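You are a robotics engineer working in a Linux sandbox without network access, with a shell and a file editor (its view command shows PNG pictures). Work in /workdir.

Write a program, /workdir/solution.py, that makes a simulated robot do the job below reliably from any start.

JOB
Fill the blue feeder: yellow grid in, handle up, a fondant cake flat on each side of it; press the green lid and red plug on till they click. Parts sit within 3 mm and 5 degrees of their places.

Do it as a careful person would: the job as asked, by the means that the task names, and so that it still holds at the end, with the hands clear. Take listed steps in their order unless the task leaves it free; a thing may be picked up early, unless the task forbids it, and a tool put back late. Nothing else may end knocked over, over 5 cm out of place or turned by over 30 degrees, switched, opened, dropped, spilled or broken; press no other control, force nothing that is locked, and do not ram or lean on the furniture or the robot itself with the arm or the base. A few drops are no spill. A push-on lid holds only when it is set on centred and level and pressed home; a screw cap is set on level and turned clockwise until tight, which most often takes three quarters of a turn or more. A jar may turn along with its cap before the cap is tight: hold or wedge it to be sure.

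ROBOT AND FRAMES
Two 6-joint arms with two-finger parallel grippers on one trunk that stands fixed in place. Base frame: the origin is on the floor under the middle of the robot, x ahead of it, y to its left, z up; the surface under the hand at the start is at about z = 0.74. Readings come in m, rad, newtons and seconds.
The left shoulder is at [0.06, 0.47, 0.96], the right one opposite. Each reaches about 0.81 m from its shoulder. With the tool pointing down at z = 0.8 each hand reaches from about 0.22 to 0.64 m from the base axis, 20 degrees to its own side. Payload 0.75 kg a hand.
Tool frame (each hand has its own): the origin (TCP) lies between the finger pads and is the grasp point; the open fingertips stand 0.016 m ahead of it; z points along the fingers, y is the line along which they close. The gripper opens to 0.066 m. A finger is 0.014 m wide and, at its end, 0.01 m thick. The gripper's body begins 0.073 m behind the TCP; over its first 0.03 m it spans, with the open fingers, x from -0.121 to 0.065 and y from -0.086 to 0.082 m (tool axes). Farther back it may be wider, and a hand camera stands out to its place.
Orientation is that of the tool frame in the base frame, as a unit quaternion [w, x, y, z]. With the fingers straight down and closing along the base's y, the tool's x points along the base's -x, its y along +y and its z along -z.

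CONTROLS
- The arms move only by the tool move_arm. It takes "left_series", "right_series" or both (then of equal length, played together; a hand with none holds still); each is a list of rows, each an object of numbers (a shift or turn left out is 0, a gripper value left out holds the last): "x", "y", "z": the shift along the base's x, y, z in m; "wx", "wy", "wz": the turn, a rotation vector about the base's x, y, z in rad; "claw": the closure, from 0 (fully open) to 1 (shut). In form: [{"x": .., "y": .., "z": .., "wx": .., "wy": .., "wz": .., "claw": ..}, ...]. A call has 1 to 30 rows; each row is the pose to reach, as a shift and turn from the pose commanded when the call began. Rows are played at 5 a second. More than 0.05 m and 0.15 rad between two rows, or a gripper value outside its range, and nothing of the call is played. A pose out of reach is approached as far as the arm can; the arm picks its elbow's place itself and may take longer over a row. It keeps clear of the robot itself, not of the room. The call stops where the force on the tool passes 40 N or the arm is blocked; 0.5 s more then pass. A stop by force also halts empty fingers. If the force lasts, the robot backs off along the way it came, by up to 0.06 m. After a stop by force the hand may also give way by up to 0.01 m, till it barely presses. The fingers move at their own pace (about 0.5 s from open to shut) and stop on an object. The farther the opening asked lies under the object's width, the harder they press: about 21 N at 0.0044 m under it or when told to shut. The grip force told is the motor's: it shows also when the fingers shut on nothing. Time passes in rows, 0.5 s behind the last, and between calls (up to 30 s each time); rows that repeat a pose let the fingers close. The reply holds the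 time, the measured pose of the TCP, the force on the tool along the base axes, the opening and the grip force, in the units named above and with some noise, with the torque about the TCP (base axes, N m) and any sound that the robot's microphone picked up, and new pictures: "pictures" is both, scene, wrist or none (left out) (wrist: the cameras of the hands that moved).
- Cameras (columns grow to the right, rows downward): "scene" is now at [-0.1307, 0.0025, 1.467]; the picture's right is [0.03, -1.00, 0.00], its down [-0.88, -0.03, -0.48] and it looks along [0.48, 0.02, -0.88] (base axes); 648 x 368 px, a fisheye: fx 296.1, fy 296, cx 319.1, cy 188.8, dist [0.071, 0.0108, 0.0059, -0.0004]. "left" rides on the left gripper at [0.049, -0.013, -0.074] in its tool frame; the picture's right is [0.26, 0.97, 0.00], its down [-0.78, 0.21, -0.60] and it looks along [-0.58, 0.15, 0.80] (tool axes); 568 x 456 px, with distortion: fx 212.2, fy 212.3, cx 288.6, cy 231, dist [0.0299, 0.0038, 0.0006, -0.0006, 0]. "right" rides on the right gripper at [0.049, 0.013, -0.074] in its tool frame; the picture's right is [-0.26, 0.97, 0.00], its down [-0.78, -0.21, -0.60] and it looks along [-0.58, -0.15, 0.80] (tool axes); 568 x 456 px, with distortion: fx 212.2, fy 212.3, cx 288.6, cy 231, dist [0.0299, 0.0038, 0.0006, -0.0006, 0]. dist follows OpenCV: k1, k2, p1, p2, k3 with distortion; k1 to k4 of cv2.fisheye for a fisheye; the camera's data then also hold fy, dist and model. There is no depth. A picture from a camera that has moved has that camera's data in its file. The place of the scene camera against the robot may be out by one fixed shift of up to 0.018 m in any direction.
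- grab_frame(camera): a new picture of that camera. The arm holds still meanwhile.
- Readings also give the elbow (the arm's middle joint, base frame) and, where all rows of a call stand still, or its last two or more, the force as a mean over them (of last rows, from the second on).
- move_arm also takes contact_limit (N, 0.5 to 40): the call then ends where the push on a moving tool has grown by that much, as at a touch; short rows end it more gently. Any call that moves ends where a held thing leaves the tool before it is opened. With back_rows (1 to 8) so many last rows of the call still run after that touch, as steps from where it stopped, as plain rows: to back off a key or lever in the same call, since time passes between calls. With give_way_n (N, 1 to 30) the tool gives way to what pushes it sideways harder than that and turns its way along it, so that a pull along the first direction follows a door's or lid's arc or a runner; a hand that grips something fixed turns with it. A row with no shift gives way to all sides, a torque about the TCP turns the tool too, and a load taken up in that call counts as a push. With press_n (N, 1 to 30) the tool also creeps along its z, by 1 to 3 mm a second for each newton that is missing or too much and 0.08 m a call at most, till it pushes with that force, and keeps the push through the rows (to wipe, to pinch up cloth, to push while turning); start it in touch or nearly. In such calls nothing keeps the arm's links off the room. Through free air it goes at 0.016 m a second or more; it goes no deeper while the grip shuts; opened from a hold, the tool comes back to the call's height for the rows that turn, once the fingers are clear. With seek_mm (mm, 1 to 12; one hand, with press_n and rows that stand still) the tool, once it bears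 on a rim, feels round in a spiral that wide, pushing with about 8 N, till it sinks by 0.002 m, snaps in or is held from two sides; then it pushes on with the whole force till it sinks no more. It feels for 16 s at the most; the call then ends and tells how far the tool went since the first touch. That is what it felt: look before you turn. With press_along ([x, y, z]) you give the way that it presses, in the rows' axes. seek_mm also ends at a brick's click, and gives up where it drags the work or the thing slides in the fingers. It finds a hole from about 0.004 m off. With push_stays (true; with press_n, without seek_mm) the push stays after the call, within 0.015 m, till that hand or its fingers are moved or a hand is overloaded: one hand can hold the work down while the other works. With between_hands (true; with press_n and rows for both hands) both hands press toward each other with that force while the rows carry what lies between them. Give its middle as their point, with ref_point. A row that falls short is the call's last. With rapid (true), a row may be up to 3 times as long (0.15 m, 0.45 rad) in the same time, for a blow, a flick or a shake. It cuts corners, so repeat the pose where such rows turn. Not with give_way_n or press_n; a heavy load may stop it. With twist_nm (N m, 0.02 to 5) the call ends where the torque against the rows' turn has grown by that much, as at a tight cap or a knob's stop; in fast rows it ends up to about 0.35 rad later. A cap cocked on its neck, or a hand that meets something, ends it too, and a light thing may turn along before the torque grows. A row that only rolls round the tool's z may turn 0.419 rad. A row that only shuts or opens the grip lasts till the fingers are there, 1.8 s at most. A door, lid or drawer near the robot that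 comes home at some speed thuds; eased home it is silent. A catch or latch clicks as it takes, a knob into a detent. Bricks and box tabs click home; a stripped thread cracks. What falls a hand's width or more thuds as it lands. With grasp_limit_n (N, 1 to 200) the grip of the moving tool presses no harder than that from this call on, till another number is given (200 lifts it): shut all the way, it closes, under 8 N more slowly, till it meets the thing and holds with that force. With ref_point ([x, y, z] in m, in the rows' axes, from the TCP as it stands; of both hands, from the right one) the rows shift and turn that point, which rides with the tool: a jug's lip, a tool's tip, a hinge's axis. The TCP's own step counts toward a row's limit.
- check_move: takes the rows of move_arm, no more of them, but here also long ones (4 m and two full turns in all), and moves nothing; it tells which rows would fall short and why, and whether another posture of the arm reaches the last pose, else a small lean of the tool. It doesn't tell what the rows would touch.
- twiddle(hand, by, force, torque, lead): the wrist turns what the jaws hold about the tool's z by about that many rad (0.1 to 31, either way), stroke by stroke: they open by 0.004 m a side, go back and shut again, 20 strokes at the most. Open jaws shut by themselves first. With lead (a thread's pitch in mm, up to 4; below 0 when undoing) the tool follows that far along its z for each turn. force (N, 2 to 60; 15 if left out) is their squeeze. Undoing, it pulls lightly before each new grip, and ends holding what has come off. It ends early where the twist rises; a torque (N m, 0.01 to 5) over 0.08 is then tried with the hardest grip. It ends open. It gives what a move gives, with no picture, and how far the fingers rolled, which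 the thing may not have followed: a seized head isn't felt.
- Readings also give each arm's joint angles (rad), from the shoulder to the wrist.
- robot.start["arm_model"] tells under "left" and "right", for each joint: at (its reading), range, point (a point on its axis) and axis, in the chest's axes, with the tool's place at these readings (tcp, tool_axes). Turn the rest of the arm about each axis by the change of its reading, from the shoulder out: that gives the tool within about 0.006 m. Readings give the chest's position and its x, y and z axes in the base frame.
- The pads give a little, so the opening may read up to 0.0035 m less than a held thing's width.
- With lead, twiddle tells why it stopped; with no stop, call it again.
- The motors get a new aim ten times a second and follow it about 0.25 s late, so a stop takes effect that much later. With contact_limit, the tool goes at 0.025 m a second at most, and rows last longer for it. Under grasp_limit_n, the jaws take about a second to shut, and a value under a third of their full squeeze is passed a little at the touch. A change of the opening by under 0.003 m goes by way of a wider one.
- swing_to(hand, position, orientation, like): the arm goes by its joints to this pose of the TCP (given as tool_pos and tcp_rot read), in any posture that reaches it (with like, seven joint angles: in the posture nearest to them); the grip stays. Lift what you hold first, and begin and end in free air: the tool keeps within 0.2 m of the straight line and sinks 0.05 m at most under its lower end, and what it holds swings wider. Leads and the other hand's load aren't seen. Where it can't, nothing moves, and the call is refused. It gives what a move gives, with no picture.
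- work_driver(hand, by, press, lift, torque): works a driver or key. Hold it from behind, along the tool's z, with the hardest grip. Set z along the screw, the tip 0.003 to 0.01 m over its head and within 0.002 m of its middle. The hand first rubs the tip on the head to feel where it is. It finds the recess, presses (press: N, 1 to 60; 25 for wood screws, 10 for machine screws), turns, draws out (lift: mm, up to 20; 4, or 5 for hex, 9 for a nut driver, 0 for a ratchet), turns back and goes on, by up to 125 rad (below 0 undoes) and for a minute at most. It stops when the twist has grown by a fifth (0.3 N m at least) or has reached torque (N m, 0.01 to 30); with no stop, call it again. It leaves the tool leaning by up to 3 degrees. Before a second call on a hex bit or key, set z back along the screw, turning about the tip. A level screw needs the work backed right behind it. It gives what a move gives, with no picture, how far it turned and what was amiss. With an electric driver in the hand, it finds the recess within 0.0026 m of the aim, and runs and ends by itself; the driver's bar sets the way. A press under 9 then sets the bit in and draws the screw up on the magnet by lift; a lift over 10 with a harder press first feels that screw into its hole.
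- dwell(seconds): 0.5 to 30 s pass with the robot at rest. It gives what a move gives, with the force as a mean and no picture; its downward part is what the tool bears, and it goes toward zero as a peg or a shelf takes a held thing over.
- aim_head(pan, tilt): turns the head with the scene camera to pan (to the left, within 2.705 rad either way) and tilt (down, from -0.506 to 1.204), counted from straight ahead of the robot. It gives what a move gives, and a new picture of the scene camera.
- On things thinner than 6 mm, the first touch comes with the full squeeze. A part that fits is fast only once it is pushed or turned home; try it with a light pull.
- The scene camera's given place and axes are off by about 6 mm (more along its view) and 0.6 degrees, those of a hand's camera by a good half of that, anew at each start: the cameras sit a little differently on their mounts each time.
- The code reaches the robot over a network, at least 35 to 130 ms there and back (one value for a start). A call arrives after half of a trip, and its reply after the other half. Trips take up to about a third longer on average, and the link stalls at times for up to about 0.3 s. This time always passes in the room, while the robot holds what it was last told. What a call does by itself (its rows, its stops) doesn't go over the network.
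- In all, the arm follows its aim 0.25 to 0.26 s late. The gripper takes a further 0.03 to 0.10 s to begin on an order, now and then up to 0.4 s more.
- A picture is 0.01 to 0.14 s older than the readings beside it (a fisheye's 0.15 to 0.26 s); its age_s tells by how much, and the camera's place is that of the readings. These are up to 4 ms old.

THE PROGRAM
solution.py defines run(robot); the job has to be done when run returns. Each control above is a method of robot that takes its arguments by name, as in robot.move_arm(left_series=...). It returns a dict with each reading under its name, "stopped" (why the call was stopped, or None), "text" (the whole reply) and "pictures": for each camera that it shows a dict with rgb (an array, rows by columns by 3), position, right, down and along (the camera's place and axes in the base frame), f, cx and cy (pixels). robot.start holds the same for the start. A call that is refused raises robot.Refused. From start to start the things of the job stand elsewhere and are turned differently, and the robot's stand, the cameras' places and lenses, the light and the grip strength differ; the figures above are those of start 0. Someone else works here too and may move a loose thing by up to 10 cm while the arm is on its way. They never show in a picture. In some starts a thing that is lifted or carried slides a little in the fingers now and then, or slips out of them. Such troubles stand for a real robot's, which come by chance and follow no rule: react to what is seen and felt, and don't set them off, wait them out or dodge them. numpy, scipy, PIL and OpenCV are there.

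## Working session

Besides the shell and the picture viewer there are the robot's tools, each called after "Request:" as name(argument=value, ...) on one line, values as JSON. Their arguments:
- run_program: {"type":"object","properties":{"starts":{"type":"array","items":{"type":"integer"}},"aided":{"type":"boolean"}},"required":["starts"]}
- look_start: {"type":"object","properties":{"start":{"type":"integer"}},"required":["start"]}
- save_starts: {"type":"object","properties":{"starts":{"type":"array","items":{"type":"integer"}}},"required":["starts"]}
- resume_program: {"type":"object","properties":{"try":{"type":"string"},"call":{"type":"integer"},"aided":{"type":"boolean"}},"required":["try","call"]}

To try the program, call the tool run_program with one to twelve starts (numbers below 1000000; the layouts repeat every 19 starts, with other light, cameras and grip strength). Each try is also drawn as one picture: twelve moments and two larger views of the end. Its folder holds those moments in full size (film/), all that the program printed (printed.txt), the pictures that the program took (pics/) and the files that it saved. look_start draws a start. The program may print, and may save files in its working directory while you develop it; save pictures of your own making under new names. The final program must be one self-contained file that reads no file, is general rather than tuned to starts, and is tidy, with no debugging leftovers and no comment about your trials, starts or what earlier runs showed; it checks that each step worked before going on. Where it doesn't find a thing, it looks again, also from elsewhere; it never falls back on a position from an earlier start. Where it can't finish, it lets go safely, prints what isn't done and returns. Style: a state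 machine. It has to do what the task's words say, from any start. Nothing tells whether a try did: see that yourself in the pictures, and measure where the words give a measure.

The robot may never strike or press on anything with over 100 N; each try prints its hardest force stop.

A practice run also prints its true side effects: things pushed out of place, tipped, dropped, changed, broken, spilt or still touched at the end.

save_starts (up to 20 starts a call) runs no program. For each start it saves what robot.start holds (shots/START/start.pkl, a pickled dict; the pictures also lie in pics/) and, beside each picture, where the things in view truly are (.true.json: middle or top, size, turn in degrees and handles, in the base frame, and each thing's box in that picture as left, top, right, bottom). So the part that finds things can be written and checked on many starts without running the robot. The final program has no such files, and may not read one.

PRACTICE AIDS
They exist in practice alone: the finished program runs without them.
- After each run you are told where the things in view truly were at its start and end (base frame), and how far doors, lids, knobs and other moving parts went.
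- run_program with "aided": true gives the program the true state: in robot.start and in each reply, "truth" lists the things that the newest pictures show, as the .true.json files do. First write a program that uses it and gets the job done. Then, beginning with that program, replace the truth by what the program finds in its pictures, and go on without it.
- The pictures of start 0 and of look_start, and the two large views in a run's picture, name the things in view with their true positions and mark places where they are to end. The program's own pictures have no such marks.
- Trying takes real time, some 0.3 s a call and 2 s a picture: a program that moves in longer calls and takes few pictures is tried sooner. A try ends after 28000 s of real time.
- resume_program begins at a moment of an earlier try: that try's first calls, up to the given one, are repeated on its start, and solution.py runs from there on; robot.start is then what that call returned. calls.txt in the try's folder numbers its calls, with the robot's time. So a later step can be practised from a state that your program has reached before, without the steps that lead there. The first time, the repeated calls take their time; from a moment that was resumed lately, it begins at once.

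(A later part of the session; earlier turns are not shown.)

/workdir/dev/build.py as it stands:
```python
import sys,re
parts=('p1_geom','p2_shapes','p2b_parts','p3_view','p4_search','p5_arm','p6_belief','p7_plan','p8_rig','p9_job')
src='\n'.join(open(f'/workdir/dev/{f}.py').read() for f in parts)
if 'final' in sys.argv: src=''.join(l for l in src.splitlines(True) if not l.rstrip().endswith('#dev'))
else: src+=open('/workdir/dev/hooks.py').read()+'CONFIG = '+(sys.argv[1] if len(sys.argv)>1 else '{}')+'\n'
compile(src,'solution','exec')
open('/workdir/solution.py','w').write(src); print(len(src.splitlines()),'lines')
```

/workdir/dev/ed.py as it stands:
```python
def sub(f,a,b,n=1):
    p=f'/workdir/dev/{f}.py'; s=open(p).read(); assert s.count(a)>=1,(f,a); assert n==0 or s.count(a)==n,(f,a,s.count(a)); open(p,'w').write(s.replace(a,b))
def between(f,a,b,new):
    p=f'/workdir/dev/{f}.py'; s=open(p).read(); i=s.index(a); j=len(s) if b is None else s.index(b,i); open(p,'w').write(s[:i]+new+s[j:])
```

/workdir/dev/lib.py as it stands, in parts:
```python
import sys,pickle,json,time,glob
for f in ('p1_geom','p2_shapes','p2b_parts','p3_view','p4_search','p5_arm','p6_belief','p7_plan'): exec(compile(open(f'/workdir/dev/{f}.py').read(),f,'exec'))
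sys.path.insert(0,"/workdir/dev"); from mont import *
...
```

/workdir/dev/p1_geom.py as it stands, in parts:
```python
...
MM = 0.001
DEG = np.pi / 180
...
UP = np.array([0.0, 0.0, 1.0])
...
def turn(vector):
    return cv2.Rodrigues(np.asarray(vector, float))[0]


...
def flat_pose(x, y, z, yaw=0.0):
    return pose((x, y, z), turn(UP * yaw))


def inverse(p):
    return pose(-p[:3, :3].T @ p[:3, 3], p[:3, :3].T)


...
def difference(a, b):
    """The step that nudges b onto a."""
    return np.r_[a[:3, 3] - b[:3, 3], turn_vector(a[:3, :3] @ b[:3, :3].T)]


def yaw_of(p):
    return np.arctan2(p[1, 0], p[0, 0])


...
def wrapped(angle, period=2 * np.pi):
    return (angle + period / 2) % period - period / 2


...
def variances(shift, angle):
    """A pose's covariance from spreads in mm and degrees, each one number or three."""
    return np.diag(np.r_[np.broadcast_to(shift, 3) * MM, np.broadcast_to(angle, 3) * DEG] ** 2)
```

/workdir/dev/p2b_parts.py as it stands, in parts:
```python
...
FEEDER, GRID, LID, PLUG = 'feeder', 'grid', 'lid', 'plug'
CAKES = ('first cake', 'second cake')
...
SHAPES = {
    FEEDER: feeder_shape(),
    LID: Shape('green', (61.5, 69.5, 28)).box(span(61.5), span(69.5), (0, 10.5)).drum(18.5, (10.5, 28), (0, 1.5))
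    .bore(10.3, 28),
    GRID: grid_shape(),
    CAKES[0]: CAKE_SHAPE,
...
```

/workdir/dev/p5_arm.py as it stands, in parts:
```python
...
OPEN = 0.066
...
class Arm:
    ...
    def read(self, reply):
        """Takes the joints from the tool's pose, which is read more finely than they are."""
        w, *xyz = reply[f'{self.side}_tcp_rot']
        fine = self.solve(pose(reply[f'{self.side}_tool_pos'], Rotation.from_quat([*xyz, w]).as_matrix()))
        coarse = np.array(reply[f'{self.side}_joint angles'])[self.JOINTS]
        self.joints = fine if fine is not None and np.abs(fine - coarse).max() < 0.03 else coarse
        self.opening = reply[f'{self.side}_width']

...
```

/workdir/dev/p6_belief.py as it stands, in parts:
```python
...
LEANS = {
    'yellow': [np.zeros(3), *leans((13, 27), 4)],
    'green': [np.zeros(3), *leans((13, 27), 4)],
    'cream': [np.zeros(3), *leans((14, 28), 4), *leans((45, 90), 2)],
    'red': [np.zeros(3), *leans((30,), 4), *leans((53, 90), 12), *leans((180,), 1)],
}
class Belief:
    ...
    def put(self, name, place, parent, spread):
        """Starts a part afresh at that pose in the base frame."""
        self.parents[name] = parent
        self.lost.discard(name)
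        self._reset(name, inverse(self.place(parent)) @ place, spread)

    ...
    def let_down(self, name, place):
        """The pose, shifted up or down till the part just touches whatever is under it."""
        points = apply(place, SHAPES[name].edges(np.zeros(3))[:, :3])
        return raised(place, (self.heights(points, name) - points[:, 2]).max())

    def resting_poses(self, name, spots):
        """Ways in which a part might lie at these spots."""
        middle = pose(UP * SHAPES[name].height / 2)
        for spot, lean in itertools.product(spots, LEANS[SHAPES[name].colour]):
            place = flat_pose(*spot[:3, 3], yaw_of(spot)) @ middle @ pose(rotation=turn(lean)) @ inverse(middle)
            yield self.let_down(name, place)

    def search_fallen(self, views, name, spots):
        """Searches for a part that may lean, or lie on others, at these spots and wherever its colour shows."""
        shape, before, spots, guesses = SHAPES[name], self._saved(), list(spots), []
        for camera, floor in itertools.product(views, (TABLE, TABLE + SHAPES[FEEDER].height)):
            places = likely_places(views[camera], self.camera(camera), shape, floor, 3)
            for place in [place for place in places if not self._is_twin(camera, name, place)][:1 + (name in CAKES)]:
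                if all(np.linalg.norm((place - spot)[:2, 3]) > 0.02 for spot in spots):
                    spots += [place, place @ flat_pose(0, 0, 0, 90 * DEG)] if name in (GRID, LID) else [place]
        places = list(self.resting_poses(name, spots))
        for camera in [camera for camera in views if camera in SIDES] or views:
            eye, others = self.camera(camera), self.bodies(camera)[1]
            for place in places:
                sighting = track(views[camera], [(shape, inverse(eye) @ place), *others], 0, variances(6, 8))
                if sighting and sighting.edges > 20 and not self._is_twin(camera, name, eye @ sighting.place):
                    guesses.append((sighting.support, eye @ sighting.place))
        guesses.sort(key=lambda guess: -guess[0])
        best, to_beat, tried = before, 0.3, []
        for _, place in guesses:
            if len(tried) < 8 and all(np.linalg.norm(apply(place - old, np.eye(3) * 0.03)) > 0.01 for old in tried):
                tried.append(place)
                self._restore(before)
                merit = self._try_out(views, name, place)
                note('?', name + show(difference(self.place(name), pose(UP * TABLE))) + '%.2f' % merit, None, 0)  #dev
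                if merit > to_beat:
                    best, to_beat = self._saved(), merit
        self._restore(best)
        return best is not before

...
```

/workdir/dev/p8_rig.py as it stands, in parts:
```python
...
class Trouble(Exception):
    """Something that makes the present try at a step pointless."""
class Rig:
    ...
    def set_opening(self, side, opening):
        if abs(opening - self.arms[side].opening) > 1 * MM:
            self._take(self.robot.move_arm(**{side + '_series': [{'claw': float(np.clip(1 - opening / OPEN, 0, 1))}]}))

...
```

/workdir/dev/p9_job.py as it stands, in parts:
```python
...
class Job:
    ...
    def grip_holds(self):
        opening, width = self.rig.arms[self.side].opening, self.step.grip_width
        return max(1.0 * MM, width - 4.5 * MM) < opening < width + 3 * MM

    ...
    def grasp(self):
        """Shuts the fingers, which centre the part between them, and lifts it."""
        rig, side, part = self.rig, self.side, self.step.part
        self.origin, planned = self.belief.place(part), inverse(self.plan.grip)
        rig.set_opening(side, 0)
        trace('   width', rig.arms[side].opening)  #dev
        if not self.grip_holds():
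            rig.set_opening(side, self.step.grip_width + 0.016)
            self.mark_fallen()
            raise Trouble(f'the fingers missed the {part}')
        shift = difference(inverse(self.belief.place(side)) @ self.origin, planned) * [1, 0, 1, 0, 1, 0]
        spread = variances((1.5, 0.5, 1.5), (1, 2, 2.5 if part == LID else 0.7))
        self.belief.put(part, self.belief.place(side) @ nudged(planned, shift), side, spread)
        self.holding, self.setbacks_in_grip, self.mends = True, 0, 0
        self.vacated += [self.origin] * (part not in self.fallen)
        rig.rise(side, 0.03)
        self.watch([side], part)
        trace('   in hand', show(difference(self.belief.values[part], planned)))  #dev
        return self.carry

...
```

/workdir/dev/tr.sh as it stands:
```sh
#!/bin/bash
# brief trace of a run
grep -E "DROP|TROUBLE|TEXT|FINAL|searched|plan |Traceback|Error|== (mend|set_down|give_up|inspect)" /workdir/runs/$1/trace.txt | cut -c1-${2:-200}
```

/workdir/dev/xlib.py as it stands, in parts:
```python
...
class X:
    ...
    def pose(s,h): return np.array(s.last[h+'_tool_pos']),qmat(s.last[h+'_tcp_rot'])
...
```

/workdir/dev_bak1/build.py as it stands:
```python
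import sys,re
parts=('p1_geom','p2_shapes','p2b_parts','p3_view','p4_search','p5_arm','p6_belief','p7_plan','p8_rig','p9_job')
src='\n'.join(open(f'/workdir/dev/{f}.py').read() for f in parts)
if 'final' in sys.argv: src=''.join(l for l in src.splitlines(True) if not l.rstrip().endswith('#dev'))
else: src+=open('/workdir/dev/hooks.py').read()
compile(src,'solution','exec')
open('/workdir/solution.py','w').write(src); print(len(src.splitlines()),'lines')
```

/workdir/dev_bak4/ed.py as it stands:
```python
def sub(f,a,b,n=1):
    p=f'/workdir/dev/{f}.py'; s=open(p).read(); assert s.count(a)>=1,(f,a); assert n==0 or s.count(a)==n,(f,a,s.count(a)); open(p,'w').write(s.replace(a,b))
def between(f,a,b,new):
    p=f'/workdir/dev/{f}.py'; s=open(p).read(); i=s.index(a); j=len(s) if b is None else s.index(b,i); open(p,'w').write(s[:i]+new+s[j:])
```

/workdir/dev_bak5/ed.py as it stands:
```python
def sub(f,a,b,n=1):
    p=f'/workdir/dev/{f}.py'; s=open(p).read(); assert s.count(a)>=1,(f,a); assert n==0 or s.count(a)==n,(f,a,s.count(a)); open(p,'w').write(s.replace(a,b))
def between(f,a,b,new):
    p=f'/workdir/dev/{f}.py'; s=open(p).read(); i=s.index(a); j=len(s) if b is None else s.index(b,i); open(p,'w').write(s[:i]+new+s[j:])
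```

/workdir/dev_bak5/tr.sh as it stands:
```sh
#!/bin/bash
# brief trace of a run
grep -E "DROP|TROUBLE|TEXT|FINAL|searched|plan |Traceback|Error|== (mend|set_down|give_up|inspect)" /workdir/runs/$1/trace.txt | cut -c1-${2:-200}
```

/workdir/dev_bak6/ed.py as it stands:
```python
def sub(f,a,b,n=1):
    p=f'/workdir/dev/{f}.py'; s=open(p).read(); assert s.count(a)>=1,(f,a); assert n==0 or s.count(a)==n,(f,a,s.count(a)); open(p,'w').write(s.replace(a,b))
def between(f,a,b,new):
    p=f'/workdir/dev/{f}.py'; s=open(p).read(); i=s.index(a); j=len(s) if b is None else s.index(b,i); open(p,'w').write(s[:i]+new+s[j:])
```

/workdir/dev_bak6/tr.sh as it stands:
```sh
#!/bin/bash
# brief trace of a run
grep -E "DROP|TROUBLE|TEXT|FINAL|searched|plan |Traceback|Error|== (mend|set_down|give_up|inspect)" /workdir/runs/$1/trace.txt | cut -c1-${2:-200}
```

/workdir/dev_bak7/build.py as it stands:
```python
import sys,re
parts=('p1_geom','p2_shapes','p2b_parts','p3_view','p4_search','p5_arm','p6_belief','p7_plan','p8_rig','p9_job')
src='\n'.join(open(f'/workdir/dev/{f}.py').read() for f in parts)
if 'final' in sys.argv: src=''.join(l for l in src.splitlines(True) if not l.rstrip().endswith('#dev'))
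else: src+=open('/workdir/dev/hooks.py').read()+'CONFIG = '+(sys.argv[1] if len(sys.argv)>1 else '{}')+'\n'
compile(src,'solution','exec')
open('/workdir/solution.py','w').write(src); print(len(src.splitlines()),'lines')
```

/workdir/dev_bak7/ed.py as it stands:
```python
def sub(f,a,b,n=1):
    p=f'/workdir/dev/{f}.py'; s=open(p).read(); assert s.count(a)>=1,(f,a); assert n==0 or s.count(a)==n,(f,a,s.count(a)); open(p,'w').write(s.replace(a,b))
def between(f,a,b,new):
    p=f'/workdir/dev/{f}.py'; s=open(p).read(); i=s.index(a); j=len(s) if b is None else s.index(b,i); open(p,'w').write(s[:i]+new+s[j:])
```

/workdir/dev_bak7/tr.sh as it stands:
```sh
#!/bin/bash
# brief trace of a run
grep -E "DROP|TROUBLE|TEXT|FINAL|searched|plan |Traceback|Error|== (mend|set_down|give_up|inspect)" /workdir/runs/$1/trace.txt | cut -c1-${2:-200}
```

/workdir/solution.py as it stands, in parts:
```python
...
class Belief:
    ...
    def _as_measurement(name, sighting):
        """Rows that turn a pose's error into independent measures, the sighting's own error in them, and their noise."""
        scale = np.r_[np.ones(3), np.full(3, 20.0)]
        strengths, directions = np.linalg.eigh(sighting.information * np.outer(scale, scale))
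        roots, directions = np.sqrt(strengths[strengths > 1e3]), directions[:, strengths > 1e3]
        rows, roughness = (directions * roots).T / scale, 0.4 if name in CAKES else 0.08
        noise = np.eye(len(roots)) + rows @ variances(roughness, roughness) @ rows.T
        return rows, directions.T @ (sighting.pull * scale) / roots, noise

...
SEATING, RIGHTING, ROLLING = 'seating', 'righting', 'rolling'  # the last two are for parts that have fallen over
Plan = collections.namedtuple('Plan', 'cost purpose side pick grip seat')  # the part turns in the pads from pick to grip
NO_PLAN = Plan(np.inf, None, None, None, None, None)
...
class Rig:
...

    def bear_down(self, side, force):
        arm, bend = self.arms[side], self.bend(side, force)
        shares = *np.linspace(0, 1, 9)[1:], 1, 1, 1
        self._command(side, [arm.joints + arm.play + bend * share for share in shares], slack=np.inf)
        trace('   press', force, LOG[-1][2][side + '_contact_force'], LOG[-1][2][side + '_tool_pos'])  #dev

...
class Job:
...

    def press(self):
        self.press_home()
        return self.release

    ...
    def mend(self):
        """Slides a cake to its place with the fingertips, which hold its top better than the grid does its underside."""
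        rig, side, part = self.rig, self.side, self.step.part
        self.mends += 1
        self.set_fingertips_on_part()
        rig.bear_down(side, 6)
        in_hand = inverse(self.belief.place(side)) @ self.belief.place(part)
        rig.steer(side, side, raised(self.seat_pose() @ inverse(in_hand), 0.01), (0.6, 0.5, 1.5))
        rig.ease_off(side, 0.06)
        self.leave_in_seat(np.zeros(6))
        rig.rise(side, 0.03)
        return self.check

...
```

Request:
run_program(starts=[89,90], aided=true)

```text
start 89: the program ran to its end; ended at 342 s after 109 calls; force stops 0; side effects: none; picture: runs/032_start89/film.png
truly, at the start (base frame, m): fondant feeder middle [0.368, 0.04, 0.767], turned -88.0 degrees; bee grid middle [0.341, 0.222, 0.762], turned -165.0 degrees; fondant cake middle [0.448, 0.455, 0.759], turned 151.0 degrees; fondant cake middle [0.482, 0.236, 0.759], turned 43.0 degrees; feeder lid middle [0.382, -0.099, 0.754], turned -92.0 degrees; vent plug middle [0.325, -0.206, 0.751], turned -53.0 degrees; kitchen scale middle [0.39, -0.335, 0.749], turned -90.0 degrees; marker pen middle [0.58, 0.13, 0.749], turned -82.0 degrees; kitchen scale tare button middle [0.314, -0.39, 0.759], slid to -0.0 (shut 0.0, open 0.002); silicone spatula middle [0.61, 0.36, 0.746], turned -86.0 degrees; top wax paper sheet middle [0.664, -0.193, 0.741]; middle wax paper sheet middle [0.663, -0.195, 0.741]; bottom wax paper sheet middle [0.662, -0.197, 0.74]
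truly, at the end (base frame, m): fondant feeder middle [0.368, 0.04, 0.767], turned -88.0 degrees; bee grid middle [0.339, 0.222, 0.763], turned -164.0 degrees; fondant cake middle [0.448, 0.455, 0.759], turned 151.0 degrees; fondant cake middle [0.337, 0.038, 0.765], turned -89.0 degrees; feeder lid middle [0.382, -0.099, 0.754], turned -92.0 degrees; vent plug middle [0.325, -0.206, 0.751], turned -53.0 degrees; kitchen scale tare button middle [0.314, -0.39, 0.759], slid to -0.0 (shut 0.0, open 0.002); kitchen scale middle [0.39, -0.335, 0.749], turned -90.0 degrees; wire bow middle [0.598, 0.7, 0.75], turned -90.0 degrees; silicone spatula middle [0.61, 0.36, 0.746], turned -86.0 degrees
truly, parts that move: kitchen scale tare button slides from 0 (shut) to 2 (open) mm: -0 at the start, -0 to -0 on the way, -0 at the end; opened carton left flap turns from 0 (shut) to 150 (open) degrees: -0 at the start, -0 to -0 on the way, -0 at the end; opened carton front flap turns from 0 (shut) to 150 (open) degrees: -0 at the start, -0 to -0 on the way, -0 at the end
The feeder is filled and shut.
t 341.8  first cake [1.4 -0.7 -0.2 0.1 0.2 0.2] TRUE 0.9 0.4 z765 yaw-1 feeder [368, 40, 767]

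start 90: the program ran to its end; ended at 359 s after 129 calls; force stops 0; side effects: none; picture: runs/032_start90/film.png
truly, at the start (base frame, m): fondant feeder middle [0.432, 0.051, 0.767], turned -95.0 degrees; bee grid middle [0.467, 0.206, 0.762], turned 96.0 degrees; fondant cake middle [0.413, 0.383, 0.759], turned 142.0 degrees; fondant cake middle [0.545, 0.383, 0.759], turned 124.0 degrees; feeder lid middle [0.457, -0.096, 0.754], turned -92.0 degrees; vent plug middle [0.369, -0.213, 0.751], turned -159.0 degrees; kitchen scale middle [0.44, -0.335, 0.749], turned -90.0 degrees; kitchen scale tare button middle [0.364, -0.39, 0.759], slid to -0.0 (shut 0.0, open 0.002); marker pen middle [0.63, 0.13, 0.749], turned -82.0 degrees; silicone spatula middle [0.66, 0.36, 0.746], turned -86.0 degrees
truly, at the end (base frame, m): fondant feeder middle [0.432, 0.051, 0.767], turned -95.0 degrees; bee grid middle [0.467, 0.206, 0.762], turned 96.0 degrees; fondant cake middle [0.413, 0.383, 0.759], turned 142.0 degrees; fondant cake middle [0.402, 0.056, 0.763], turned -95.0 degrees; feeder lid middle [0.457, -0.096, 0.754], turned -92.0 degrees; vent plug middle [0.369, -0.213, 0.751], turned -159.0 degrees; kitchen scale tare button middle [0.364, -0.39, 0.759], slid to -0.0 (shut 0.0, open 0.002); kitchen scale middle [0.44, -0.335, 0.749], turned -90.0 degrees; wire bow middle [0.648, 0.7, 0.75], turned -90.0 degrees
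truly, parts that move: kitchen scale tare button slides from 0 (shut) to 2 (open) mm: -0 at the start, -0 to -0 on the way, -0 at the end; opened carton left flap turns from 0 (shut) to 150 (open) degrees: -0 at the start, -0 to -0 on the way, -0 at the end; opened carton front flap turns from 0 (shut) to 150 (open) degrees: -0 at the start, -0 to -0 on the way, -0 at the end
The feeder is filled and shut.
t 358.6  first cake [-1.5 2.2 -0.3 0.0 0.1 -0.3] TRUE 0.3 -0.4 z763 yaw0 feeder [432, 51, 767];  first cake [0.5 -0.7 -0.8 0.1 -0.1 -0.3] TRUE 2.4 -1.2 z763 yaw0 feeder [432, 51, 767]
```

```bash
cd /workdir; bash dev/tr.sh 032_start89; echo;  bash dev/tr.sh 032_start90; grep -A3 -E "== check" runs/032_start90/trace.txt | cut -c1-250; grep -E "offset" runs/032_start90/trace.txt | cut -c1-250
```

```text
  4 plan first cake left 0.0 tilt 0 skew 0 seating 0
  4    DROP tip first cake
 20    searched ['left', 'right', 'scene'] missing [] EST [488. 226. 762.] tilt 91 TRUE [(448, 455, 759, 0), (488, 226, 761, 90)]
 20 plan first cake left 0.0 tilt 0 skew -89 rolling 91
 20    DROP tip first cake
 36    searched ['left', 'right', 'scene'] missing [] EST [473. 243. 759.] tilt 0 TRUE [(448, 455, 759, 0), (472, 241, 759, 0)]
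 36 plan first cake left 0.0 tilt 0 skew 0 seating 0
 36    DROP tip first cake
 52    searched ['left', 'right', 'scene'] missing [] EST [447. 269. 762.] tilt 91 TRUE [(446, 267, 761, 90), (448, 455, 759, 0)]
 52 plan first cake left 0.0 tilt 0 skew 89 rolling 91
 52    DROP tip first cake
 66    searched ['left', 'right', 'scene'] missing [] EST [438. 277. 759.] tilt 0 TRUE [(439, 275, 761, 90), (448, 455, 759, 0)]
 66 plan first cake left 0.0 tilt 0 skew 0 seating 0
105 FINAL offset first cake [1.4 -0.7 -0.2 0.1 0.2 0.2] TRUE 0.9 0.4 z765 yaw-1 feeder [368, 40, 767]

  4 plan first cake left 0.0 tilt 0 skew 0 seating 0
  4    DROP tip first cake
 20    searched ['left', 'right', 'scene'] missing [] EST [553. 394. 759.] tilt 0 TRUE [(413, 383, 759, 0), (543, 389, 761, 90)]
 20 plan first cake left 0.0 tilt 0 skew 0 seating 0
 20    DROP tip first cake
 37    searched ['left', 'right', 'scene'] missing [] EST [535. 388. 760.] tilt 0 TRUE [(413, 383, 759, 0), (530, 378, 759, 0)]
 37 plan first cake left 0.0 tilt 0 skew 0 seating 0
 37    DROP tip first cake
 51    searched ['left', 'right', 'scene'] missing [] EST [539. 391. 762.] tilt 89 TRUE [(413, 383, 759, 0), (532, 382, 761, 90)]
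 51 plan first cake left 0.0 tilt 0 skew -89 rolling 89
 51    DROP tip first cake
 66    searched ['left', 'right', 'scene'] missing [] 
 66 plan first cake left 0.0 tilt 0 skew 0 seating 0
108 FINAL offset first cake [-1.5 2.2 -0.3 0.0 0.1 -0.3] TRUE 0.3 -0.4 z763 yaw0 feeder [432, 51, 767]
108 == mend first cake
125 FINAL offset first cake [0.5 -0.7 -0.8 0.1 -0.1 -0.3] TRUE 2.4 -1.2 z763 yaw0 feeder [432, 51, 767]
107 == check first cake
108    see r:feed 0.76/255/1  r:firs 0.90/43/4  s:feed 0.87/164/1  s:firs 0.87/46/2  l:feed 0.92/286/2  l:firs 0.94/89/31
108 FINAL offset first cake [-1.5 2.2 -0.3 0.0 0.1 -0.3] TRUE 0.3 -0.4 z763 yaw0 feeder [432, 51, 767]
108 == mend first cake
--
124 == check first cake
125    see r:feed 0.74/243/0  r:firs 0.90/44/2  s:feed 0.79/145/1  s:firs 0.83/43/2  l:feed 0.80/204/2  l:firs 0.89/52/29
125 FINAL offset first cake [0.5 -0.7 -0.8 0.1 -0.1 -0.3] TRUE 2.4 -1.2 z763 yaw0 feeder [432, 51, 767]
125 == choose first cake
 85    offset [5.2 10.0 71.2 2.3 -3.2 0.1] in hand [-0.7 -0.2 -1.4 0.4 -0.2 -0.1] TRUE 3.5 9.0 z837 yaw0 feeder [432, 51, 767]
 90    offset [-0.9 -0.0 55.6 -0.6 0.3 0.1] in hand [-0.7 -0.2 -1.6 0.4 -0.3 -0.1] TRUE -0.7 -0.4 z821 yaw0 feeder [432, 51, 767]
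102    offset [-0.4 -0.9 23.3 -1.0 0.5 0.2] in hand [-0.8 -0.3 -1.6 0.6 -0.3 -0.1] TRUE -0.7 -0.4 z789 yaw0 feeder [432, 51, 767]
105    offset [0.1 -0.2 25.0 -0.7 0.2 -0.1] in hand [-0.8 -0.5 -1.7 0.7 -0.4 -0.1] TRUE 0.3 -0.4 z790 yaw0 feeder [432, 51, 767]
108 FINAL offset first cake [-1.5 2.2 -0.3 0.0 0.1 -0.3] TRUE 0.3 -0.4 z763 yaw0 feeder [432, 51, 767]
125 FINAL offset first cake [0.5 -0.7 -0.8 0.1 -0.1 -0.3] TRUE 2.4 -1.2 z763 yaw0 feeder [432, 51, 767]
```

```bash
cd /workdir; cat runs/*/trace.txt | grep " width " | awk '{print $3}' | sort -n | uniq -c | awk '{printf "%s:%s ",$2,$1}'; echo; python3 - <<'E'
exec(open('/workdir/dev/ed.py').read())
sub('p9_job',"""        shift = difference(inverse(self.belief.place(side)) @ self.origin, planned)""","""        if part in CAKES and rig.arms[side].opening < self.step.grip_width - 2.7 * MM:
            rig.set_opening(side, OPEN)
            self.belief.put(part, self.belief.resting(part, self.origin, [90 * DEG, 0, 0]), None, variances(3, 2))
            raise Trouble(f'the {part} lies on its side')
        shift = difference(inverse(self.belief.place(side)) @ self.origin, planned)""")
sub('p9_job',"return max(1.0 * MM, width - 4.5 * MM) < opening","return max(1.0 * MM, width - 5.5 * MM) < opening")
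between('p6_belief',"    def resting_poses(self","    def search_fallen",'''    def resting(self, name, spot, lean):
        """How a part would lie at that spot, turned about its middle by lean."""
        middle = pose(UP * SHAPES[name].height / 2)
        place = flat_pose(*spot[:3, 3], yaw_of(spot)) @ middle @ pose(rotation=turn(lean)) @ inverse(middle)
        return self.let_down(name, place)

''')
sub('p6_belief',"places = list(self.resting_poses(name, spots))","places = [self.resting(name, spot, lean) for spot in spots for lean in LEANS[shape.colour]]")
E
grep -n "resting_poses" dev/*.py
```

```text
0.0025:1 0.0026:1 0.0027:8 0.0028:5 0.0029:13 0.003:13 0.0031:7 0.0032:2 0.0282:4 0.0283:3 0.0284:14 0.0285:15 0.0286:13 0.0287:12 0.0288:6 0.029:2 0.0309:1 0.0352:2 0.0353:1 0.0354:1 0.0355:1 0.0356:1 0.0357:1 0.0358:1 0.0359:1 0.036:2 0.0361:2 0.0362:5 0.0363:4 0.0365:5 0.0366:4 0.0367:6 0.0368:7 0.0369:9 0.0371:4 0.0372:4 0.0373:3 0.0379:1 0.0412:4 0.0413:12 0.0414:14 0.0415:19 0.0416:24 0.0417:16 0.0418:7 0.0419:6 0.042:1 0.0421:2 
```

```bash
cd /workdir; python3 - <<'E'
exec(open('/workdir/dev/ed.py').read())
sub('p6_belief',"Rows that turn a pose's error into independent measures, the sighting's own error in them, and their noise.","Rows that turn a pose's error into independent measures, the sighting's error in them, and their noise.")
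sub('p7_plan',"Plan = collections.namedtuple('Plan', 'cost purpose side pick grip seat')  # the part turns in the pads from pick to grip","# Pick and grip are the hand's poses in the part's frame, before and after the pads have squared the part up.\nPlan = collections.namedtuple('Plan', 'cost purpose side pick grip seat')")
sub('p9_job',"Slides a cake to its place with the fingertips, which hold its top better than the grid does its underside.","Slides a cake to its place with the fingertips, which hold its top better than the grid its underside.")
sub('p9_job',"    def press(self):\n","    def press(self):\n        \"\"\"Presses the lid or the plug home while it is still held.\"\"\"\n")
sub('p8_rig',"    def bear_down(self, side, force):\n","    def bear_down(self, side, force):\n        \"\"\"Builds up that push gently and holds it for a moment.\"\"\"\n")
E
python3 dev/build.py final; awk 'length>120' solution.py; python3 -m pyflakes solution.py 2>&1 | head; python3 dev/build.py "{}"
```

```text
1975 lines
python3.13: No module named pyflakes
2121 lines
```

Request:
run_program(starts=[200,201,202,203,204,205], aided=true)

```text
start 200: the program ran to its end; ended at 455 s after 233 calls; force stops 0; side effects: none; picture: runs/033_start200/film.png
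truly, at the start (base frame, m): fondant feeder middle [0.286, 0.066, 0.767], turned -91.0 degrees; bee grid middle [0.301, 0.238, 0.762], turned -109.0 degrees; fondant cake middle [0.419, 0.182, 0.759], turned 84.0 degrees; fondant cake middle [0.282, 0.355, 0.759], turned -2.0 degrees; feeder lid middle [0.304, -0.076, 0.754], turned -88.0 degrees; vent plug middle [0.223, -0.179, 0.751], turned -79.0 degrees; silicone spatula middle [0.51, 0.36, 0.746], turned -86.0 degrees; marker pen middle [0.48, 0.13, 0.749], turned -82.0 degrees; kitchen scale middle [0.29, -0.335, 0.749], turned -90.0 degrees; opened carton front flap middle [0.738, 0.117, 0.985], turned to -0.0 degrees (shut 0.0, open 150.0); opened carton left flap middle [0.768, 0.181, 0.989], turned to -0.0 degrees (shut 0.0, open 150.0); top wax paper sheet middle [0.564, -0.193, 0.741]; middle wax paper sheet middle [0.563, -0.195, 0.741]; bottom wax paper sheet middle [0.562, -0.197, 0.74]; kitchen scale tare button middle [0.214, -0.39, 0.759], slid to -0.0 (shut 0.0, open 0.002); blue liner sheet middle [0.838, 0.122, 0.973]
truly, at the end (base frame, m): fondant feeder middle [0.286, 0.066, 0.767], turned -91.0 degrees; feeder lid middle [0.286, 0.066, 0.8], turned 89.0 degrees; vent plug middle [0.286, 0.066, 0.817], turned 169.0 degrees; wire bow middle [0.498, 0.7, 0.75], turned -90.0 degrees; kitchen scale tare button middle [0.214, -0.39, 0.759], slid to -0.0 (shut 0.0, open 0.002); kitchen scale middle [0.29, -0.335, 0.749], turned -90.0 degrees; silicone spatula middle [0.51, 0.36, 0.746], turned -86.0 degrees; yellow-ended wooden block middle [0.669, -0.322, 0.797], turned -135.0 degrees; plain wooden block middle [0.672, -0.337, 0.759], turned -137.0 degrees
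truly, parts that move: opened carton front flap turns from 0 (shut) to 150 (open) degrees: -0 at the start, -0 to -0 on the way, -0 at the end; opened carton left flap turns from 0 (shut) to 150 (open) degrees: -0 at the start, -0 to -0 on the way, -0 at the end; kitchen scale tare button slides from 0 (shut) to 2 (open) mm: -0 at the start, -0 to -0 on the way, -0 at the end
The feeder is filled and shut.
t 455.0  grid [0.5 0.2 0.6 0.1 0.1 -0.2] TRUE 1.0 0.0 z767 yaw0 feeder [286, 67, 767];  first cake [-1.3 -0.2 -0.0 -0.0 0.0 -0.0] TRUE -0.5 0.5 z766 yaw-0 feeder [286, 67, 767];  second cake [0.6 -2.0 -0.2 -0.0 0.0 -0.6] TRUE 0.5 -2.5 z766 yaw-0 feeder [286, 67, 767];  second cake [-0.2 1.0 -0.2 0.0 -0.0 -0.8] TRUE -0.6 0.5 z766 yaw-0 feeder [286, 67, 767];  lid [-0.0 -0.2 0.8 -0.1 -0.1 0.0] TRUE 0.0 0.0 z800 yaw0 feeder [286, 67, 767];  plug [-0.1 -0.3 -0.6 -0.2 -0.1 0.0] TRUE 0.0 0.0 z817 yaw80 feeder [286, 66, 800]

start 201: the program ran to its end; ended at 487 s after 250 calls; force stops 0; side effects: none; picture: runs/033_start201/film.png
truly, at the start (base frame, m): fondant feeder middle [0.432, 0.058, 0.767], turned -87.0 degrees; bee grid middle [0.386, 0.209, 0.762], turned -96.0 degrees; fondant cake middle [0.347, 0.403, 0.759], turned 88.0 degrees; fondant cake middle [0.489, 0.327, 0.759], turned 175.0 degrees; feeder lid middle [0.387, -0.086, 0.754], turned -88.0 degrees; vent plug middle [0.444, -0.192, 0.751], turned -10.0 degrees; kitchen scale middle [0.39, -0.335, 0.749], turned -90.0 degrees; silicone spatula middle [0.61, 0.36, 0.746], turned -86.0 degrees; marker pen middle [0.58, 0.13, 0.749], turned -82.0 degrees; kitchen scale tare button middle [0.314, -0.39, 0.759], slid to -0.0 (shut 0.0, open 0.002); top wax paper sheet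 middle [0.664, -0.193, 0.741]; middle wax paper sheet middle [0.663, -0.195, 0.741]; bottom wax paper sheet middle [0.662, -0.197, 0.74]; wire bow middle [0.598, 0.7, 0.75], turned -90.0 degrees
truly, at the end (base frame, m): fondant feeder middle [0.431, 0.059, 0.767], turned -87.0 degrees; feeder lid middle [0.431, 0.059, 0.8], turned -87.0 degrees; vent plug middle [0.431, 0.059, 0.817], turned -116.0 degrees; kitchen scale tare button middle [0.314, -0.39, 0.759], slid to -0.0 (shut 0.0, open 0.002); kitchen scale middle [0.39, -0.335, 0.749], turned -90.0 degrees; wire bow middle [0.598, 0.7, 0.75], turned -90.0 degrees; silicone spatula middle [0.61, 0.36, 0.746], turned -86.0 degrees
truly, parts that move: kitchen scale tare button slides from 0 (shut) to 2 (open) mm: -0 at the start, -0 to -0 on the way, -0 at the end; opened carton front flap turns from 0 (shut) to 150 (open) degrees: -0 at the start, -0 to -0 on the way, -0 at the end; opened carton left flap turns from 0 (shut) to 150 (open) degrees: -0 at the start, -0 to -0 on the way, -0 at the end
The feeder is filled and shut.
t 487.5  grid [-1.0 -0.7 0.8 -0.1 0.0 0.0] TRUE -1.1 -0.9 z767 yaw0 feeder [432, 59, 767];  first cake [3.8 -0.5 -0.3 -0.0 -0.0 -0.8] TRUE 4.3 -0.8 z766 yaw-1 feeder [432, 59, 767];  first cake [-0.4 0.3 -0.3 -0.0 0.0 -1.1] TRUE -0.6 0.5 z766 yaw-1 feeder [432, 59, 767];  second cake [0.1 0.5 -0.1 -0.0 -0.0 -0.0] TRUE -0.4 -0.4 z766 yaw0 feeder [432, 59, 767];  lid [0.2 -0.3 1.0 0.3 0.1 -0.1] TRUE 0.0 0.0 z800 yaw0 feeder [432, 60, 767];  plug [-0.1 0.4 -0.9 0.2 0.5 0.0] TRUE 0.0 0.0 z817 yaw-29 feeder [431, 59, 800]

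start 202: the program ran to its end; ended at 485 s after 259 calls; force stops 0; side effects: none; picture: runs/033_start202/film.png
truly, at the start (base frame, m): fondant feeder middle [0.323, 0.057, 0.767], turned -89.0 degrees; bee grid middle [0.417, 0.205, 0.762], turned -98.0 degrees; fondant cake middle [0.354, 0.397, 0.759], turned 102.0 degrees; fondant cake middle [0.467, 0.342, 0.759], turned 99.0 degrees; feeder lid middle [0.33, -0.103, 0.754], turned -85.0 degrees; vent plug middle [0.275, -0.202, 0.751], turned -88.0 degrees; marker pen middle [0.53, 0.13, 0.749], turned -82.0 degrees; silicone spatula middle [0.56, 0.36, 0.746], turned -86.0 degrees; kitchen scale middle [0.34, -0.335, 0.749], turned -90.0 degrees; top wax paper sheet middle [0.614, -0.193, 0.741]; middle wax paper sheet middle [0.613, -0.195, 0.741]; bottom wax paper sheet middle [0.612, -0.197, 0.74]; wire bow middle [0.548, 0.7, 0.75], turned -90.0 degrees
truly, at the end (base frame, m): fondant feeder middle [0.321, 0.058, 0.767], turned -89.0 degrees; feeder lid middle [0.321, 0.058, 0.8], turned 91.0 degrees; vent plug middle [0.321, 0.058, 0.817], turned 168.0 degrees; kitchen scale tare button middle [0.264, -0.39, 0.759], slid to -0.0 (shut 0.0, open 0.002); wire bow middle [0.548, 0.7, 0.75], turned -90.0 degrees; kitchen scale middle [0.34, -0.335, 0.749], turned -90.0 degrees; silicone spatula middle [0.56, 0.36, 0.746], turned -86.0 degrees
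truly, parts that move: opened carton left flap turns from 0 (shut) to 150 (open) degrees: -0 at the start, -0 to -0 on the way, -0 at the end; opened carton front flap turns from 0 (shut) to 150 (open) degrees: -0 at the start, -0 to -0 on the way, -0 at the end; kitchen scale tare button slides from 0 (shut) to 2 (open) mm: -0 at the start, -0 to -0 on the way, -0 at the end
The feeder is filled and shut.
t 484.9  grid [-1.3 -0.9 0.7 -0.1 -0.3 -0.0] TRUE -0.0 -1.0 z767 yaw0 feeder [322, 59, 767];  second cake [-0.0 -7.6 -0.3 0.0 -0.0 1.4] TRUE 0.4 -8.5 z766 yaw2 feeder [322, 59, 767];  second cake [-0.0 -0.4 -0.1 -0.0 0.0 0.3] TRUE 0.5 -1.5 z766 yaw1 feeder [322, 59, 767];  first cake [1.3 1.1 -0.1 -0.0 0.0 0.1] TRUE 1.5 0.5 z766 yaw0 feeder [322, 59, 767];  first cake [-1.3 -0.2 -0.2 -0.0 -0.1 0.0] TRUE -1.6 -1.5 z766 yaw0 feeder [322, 59, 767];  lid [0.2 0.1 0.2 0.3 -0.4 -0.1] TRUE 0.0 0.0 z800 yaw0 feeder [321, 58, 767];  plug [-0.0 0.0 -0.4 0.3 -0.2 0.0] TRUE 0.0 0.0 z817 yaw77 feeder [321, 58, 800]

start 203: the program ran to its end; ended at 411 s after 197 calls; force stops 0; side effects: none; picture: runs/033_start203/film.png
truly, at the start (base frame, m): fondant feeder middle [0.368, 0.04, 0.767], turned -88.0 degrees; bee grid middle [0.341, 0.222, 0.762], turned -165.0 degrees; fondant cake middle [0.448, 0.455, 0.759], turned 151.0 degrees; fondant cake middle [0.482, 0.236, 0.759], turned 43.0 degrees; feeder lid middle [0.382, -0.099, 0.754], turned -92.0 degrees; vent plug middle [0.325, -0.206, 0.751], turned -53.0 degrees; silicone spatula middle [0.61, 0.36, 0.746], turned -86.0 degrees; marker pen middle [0.58, 0.13, 0.749], turned -82.0 degrees; kitchen scale middle [0.39, -0.335, 0.749], turned -90.0 degrees; kitchen scale tare button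 middle [0.314, -0.39, 0.759], slid to -0.0 (shut 0.0, open 0.002)
truly, at the end (base frame, m): fondant feeder middle [0.368, 0.042, 0.767], turned -88.0 degrees; feeder lid middle [0.368, 0.042, 0.8], turned -88.0 degrees; vent plug middle [0.368, 0.042, 0.817], turned -180.0 degrees; kitchen scale tare button middle [0.314, -0.39, 0.759], slid to -0.0 (shut 0.0, open 0.002); kitchen scale middle [0.39, -0.335, 0.749], turned -90.0 degrees; wire bow middle [0.598, 0.7, 0.75], turned -90.0 degrees; silicone spatula middle [0.61, 0.36, 0.746], turned -86.0 degrees
truly, parts that move: kitchen scale tare button slides from 0 (shut) to 2 (open) mm: -0 at the start, -0 to -0 on the way, -0 at the end; opened carton front flap turns from 0 (shut) to 150 (open) degrees: -0 at the start, -0 to -0 on the way, -0 at the end; opened carton left flap turns from 0 (shut) to 150 (open) degrees: -0 at the start, -0 to -0 on the way, -0 at the end
The feeder is filled and shut.
t 410.5  grid [0.2 -0.1 0.4 -0.2 -0.3 0.0] TRUE 0.0 0.0 z767 yaw0 feeder [368, 42, 767];  first cake [-1.0 0.7 -0.2 -0.0 0.1 -0.2] TRUE -0.5 0.5 z766 yaw0 feeder [368, 42, 767];  second cake [1.1 0.8 -0.2 0.1 -0.0 -0.0] TRUE -0.5 -0.5 z766 yaw0 feeder [368, 42, 767];  lid [0.4 -0.2 -0.4 -0.0 0.2 0.2] TRUE 0.0 0.0 z800 yaw1 feeder [368, 42, 767];  plug [0.0 -0.2 -0.9 -0.0 -0.1 0.0] TRUE 0.0 0.0 z817 yaw88 feeder [368, 42, 800]

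start 204: the program ran to its end; ended at 400 s after 212 calls; force stops 0; side effects: none; picture: runs/033_start204/film.png
truly, at the start (base frame, m): fondant feeder middle [0.432, 0.051, 0.767], turned -95.0 degrees; bee grid middle [0.467, 0.206, 0.762], turned 96.0 degrees; fondant cake middle [0.413, 0.383, 0.759], turned 142.0 degrees; fondant cake middle [0.545, 0.384, 0.759], turned 124.0 degrees; feeder lid middle [0.457, -0.096, 0.754], turned -92.0 degrees; vent plug middle [0.369, -0.213, 0.751], turned -159.0 degrees; silicone spatula middle [0.66, 0.36, 0.746], turned -86.0 degrees; kitchen scale middle [0.44, -0.335, 0.749], turned -90.0 degrees; kitchen scale tare button middle [0.364, -0.39, 0.759], slid to -0.0 (shut 0.0, open 0.002); marker pen middle [0.63, 0.13, 0.749], turned -82.0 degrees
truly, at the end (base frame, m): fondant feeder middle [0.43, 0.053, 0.767], turned -95.0 degrees; feeder lid middle [0.43, 0.053, 0.8], turned -95.0 degrees; vent plug middle [0.43, 0.053, 0.817], turned 6.0 degrees; kitchen scale tare button middle [0.364, -0.39, 0.759], slid to -0.0 (shut 0.0, open 0.002); kitchen scale middle [0.44, -0.335, 0.749], turned -90.0 degrees; wire bow middle [0.648, 0.7, 0.75], turned -90.0 degrees
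truly, parts that move: kitchen scale tare button slides from 0 (shut) to 2 (open) mm: -0 at the start, -0 to -0 on the way, -0 at the end; opened carton front flap turns from 0 (shut) to 150 (open) degrees: -0 at the start, -0 to -0 on the way, -0 at the end; opened carton left flap turns from 0 (shut) to 150 (open) degrees: -0 at the start, -0 to -0 on the way, -0 at the end
The feeder is filled and shut.
t 399.9  grid [0.3 -0.0 0.5 0.2 -0.0 0.2] TRUE 0.0 0.0 z767 yaw1 feeder [430, 53, 767];  second cake [-0.7 0.1 -0.1 0.1 0.0 -0.1] TRUE -0.8 0.6 z766 yaw0 feeder [430, 53, 767];  first cake [1.0 -0.2 -0.2 -0.0 -0.1 -0.1] TRUE 0.7 0.4 z766 yaw0 feeder [430, 53, 767];  lid [0.2 0.6 1.3 -0.2 -0.4 -0.3] TRUE 0.0 0.0 z800 yaw0 feeder [430, 53, 767];  plug [0.1 -0.4 -1.0 0.0 -0.4 0.0] TRUE 0.0 0.0 z817 yaw-78 feeder [430, 53, 800]

start 205: the program ran to its end; ended at 482 s after 265 calls; force stops 0; side effects: none; picture: runs/033_start205/film.png
truly, at the start (base frame, m): fondant feeder middle [0.377, -0.095, 0.767], turned -101.0 degrees; bee grid middle [0.439, 0.058, 0.762], turned -99.0 degrees; fondant cake middle [0.309, 0.18, 0.759], turned -70.0 degrees; fondant cake middle [0.486, 0.186, 0.759], turned -43.0 degrees; feeder lid middle [0.364, -0.249, 0.754], turned -87.0 degrees; vent plug middle [0.367, -0.351, 0.751], turned 56.0 degrees; kitchen scale middle [0.39, -0.485, 0.749], turned -90.0 degrees; marker pen middle [0.58, -0.02, 0.749], turned -82.0 degrees; silicone spatula middle [0.61, 0.21, 0.746], turned -86.0 degrees; kitchen scale tare button middle [0.314, -0.54, 0.759], slid to -0.0 (shut 0.0, open 0.002); top wax paper sheet middle [0.664, -0.343, 0.741]; middle wax paper sheet middle [0.663, -0.345, 0.741]; bottom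 wax paper sheet middle [0.662, -0.347, 0.74]
truly, at the end (base frame, m): fondant feeder middle [0.376, -0.095, 0.767], turned -100.0 degrees; feeder lid middle [0.376, -0.095, 0.8], turned -100.0 degrees; vent plug middle [0.376, -0.095, 0.817], turned -127.0 degrees; kitchen scale tare button middle [0.314, -0.54, 0.759], slid to -0.0 (shut 0.0, open 0.002); kitchen scale middle [0.39, -0.485, 0.749], turned -90.0 degrees; wire bow middle [0.598, 0.55, 0.75], turned -90.0 degrees; bottom wax paper sheet middle [0.662, -0.347, 0.74]; middle wax paper sheet middle [0.663, -0.345, 0.741]; top wax paper sheet middle [0.664, -0.343, 0.741]
truly, parts that move: kitchen scale tare button slides from 0 (shut) to 2 (open) mm: -0 at the start, -0 to -0 on the way, -0 at the end; opened carton front flap turns from 0 (shut) to 150 (open) degrees: -0 at the start, -0 to -0 on the way, -0 at the end; opened carton left flap turns from 0 (shut) to 150 (open) degrees: -0 at the start, -0 to -0 on the way, -0 at the end
reach: the plug isn't where it was
The feeder is filled and shut.
t 481.9  grid [0.7 -0.1 0.7 0.0 0.1 -0.4] TRUE 0.0 0.0 z767 yaw-1 feeder [376, -94, 767];  second cake [1.1 0.7 -0.3 0.0 0.0 -0.1] TRUE 0.4 1.1 z766 yaw0 feeder [376, -94, 767];  first cake [3.5 -0.7 -0.4 -0.0 -0.0 0.4] TRUE 2.6 -0.5 z766 yaw0 feeder [376, -94, 767];  first cake [3.4 -1.5 -0.5 -0.0 0.0 0.0] TRUE 2.8 -1.5 z766 yaw0 feeder [376, -94, 767];  first cake [1.6 0.4 -0.4 -0.0 0.0 -0.4] TRUE 0.5 0.1 z766 yaw-1 feeder [376, -94, 767];  lid [0.1 0.1 0.2 -0.0 -0.5 -0.3] TRUE 0.0 0.0 z800 yaw0 feeder [376, -95, 767];  plug [-0.0 -0.1 -1.1 -0.2 -0.1 -0.0] TRUE 0.0 0.0 z817 yaw-26 feeder [376, -95, 800]
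```

```bash
cd /workdir; cat > dev/fin.py <<'E'
exec(open('/workdir/dev/lib.py').read())
# true places of grid and cakes in the feeder, averaged over the looks after both cakes are in
for run in sys.argv[1:]:
    log=pickle.load(open(f'{run}/log.pkl','rb')); rows=[]; lidstep=False
    for i,(n,kw,rep,ex) in enumerate(log):
        for st,d in ex.get('states',[]): lidstep|=pickle.loads(d)['step']==LID
        T=rep.get('truth') or []
        F=[t for t in T if t['name']=='fondant feeder']; C={tuple(t['centre']):t for t in T if t['name']=='fondant cake'}
        if lidstep and F and len(C)==2:
            f=F[0]; R=turn(-UP*f['yaw']*DEG)
            o=sorted([(*(R@(np.array(c)-f['centre']))*1e3,wrapped((t['yaw']-f['yaw'])*DEG,np.pi)/DEG) for c,t in C.items()],key=lambda r:r[1]); rows.append((i,np.array(o)))
    print(run,len(rows),*[f'| call {i}: '+' '.join('(%.1f %.1f %.0f %.0f)'%tuple(r) for r in o) for i,o in ([rows[0],rows[-1]] if rows else [])])
E
python3 dev/fin.py runs/033_* runs/030_*; cat start0/pics/000_scene.json | head -c 600; ls start0 start0/pics shots | head -40
```

```text
runs/033_start200 37 | call 152: (0.6 -32.0 -1 0) (0.5 31.0 -1 0) | call 188: (1.6 -33.0 -1 0) (0.5 31.0 -1 0)
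runs/033_start201 44 | call 149: (-0.6 -31.0 -1 -1) (-0.4 31.1 -1 0) | call 192: (-0.6 -31.0 -1 -1) (-0.4 31.1 -1 0)
runs/033_start202 33 | call 175: (-1.6 -33.0 -1 0) (0.5 30.0 -1 1) | call 207: (-1.6 -33.0 -1 0) (0.5 30.0 -1 1)
runs/033_start203 33 | call 122: (-0.5 -31.0 -1 0) (-0.5 31.0 -1 0) | call 154: (-0.5 -31.0 -1 0) (-0.5 31.0 -1 0)
runs/033_start204 30 | call 127: (0.8 -32.1 -1 0) (-0.7 31.1 -1 0) | call 156: (0.8 -32.1 -1 0) (-0.7 31.1 -1 0)
runs/033_start205 28 | call 184: (-0.4 -32.6 -1 0) (-0.5 31.4 -1 -1) | call 211: (-0.4 -32.6 -1 0) (-0.5 31.4 -1 -1)
runs/030_start86 39 | call 169: (-1.0 -31.0 -1 -1) (1.0 31.0 -1 0) | call 207: (-1.5 -31.0 -1 -1) (0.5 31.0 -1 0)
runs/030_start88 36 | call 180: (-0.6 -32.0 -1 0) (0.5 31.0 -1 0) | call 215: (-0.6 -32.0 -1 0) (0.5 31.0 -1 0)
{"position": [-0.1307, 0.0025, 1.467], "right": [0.0322, -0.9995, 0.0], "down": [-0.8779, -0.0283, -0.4781], "along": [0.4778, 0.0154, -0.8783], "f": 296.1, "cx": 319.1, "cy": 188.8, "fy": 296.0, "dist": [0.071, 0.0108, 0.0059, -0.0004], "model": "fisheye", "age_s": 0.218}shots:
0
1
10
11
12
13
14
15
16
17
18
2
3
4
5
6
7
8
9

start0:
pics

start0/pics:
000_left.json
000_left.png
000_right.json
000_right.png
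000_scene.json
000_scene.png
```

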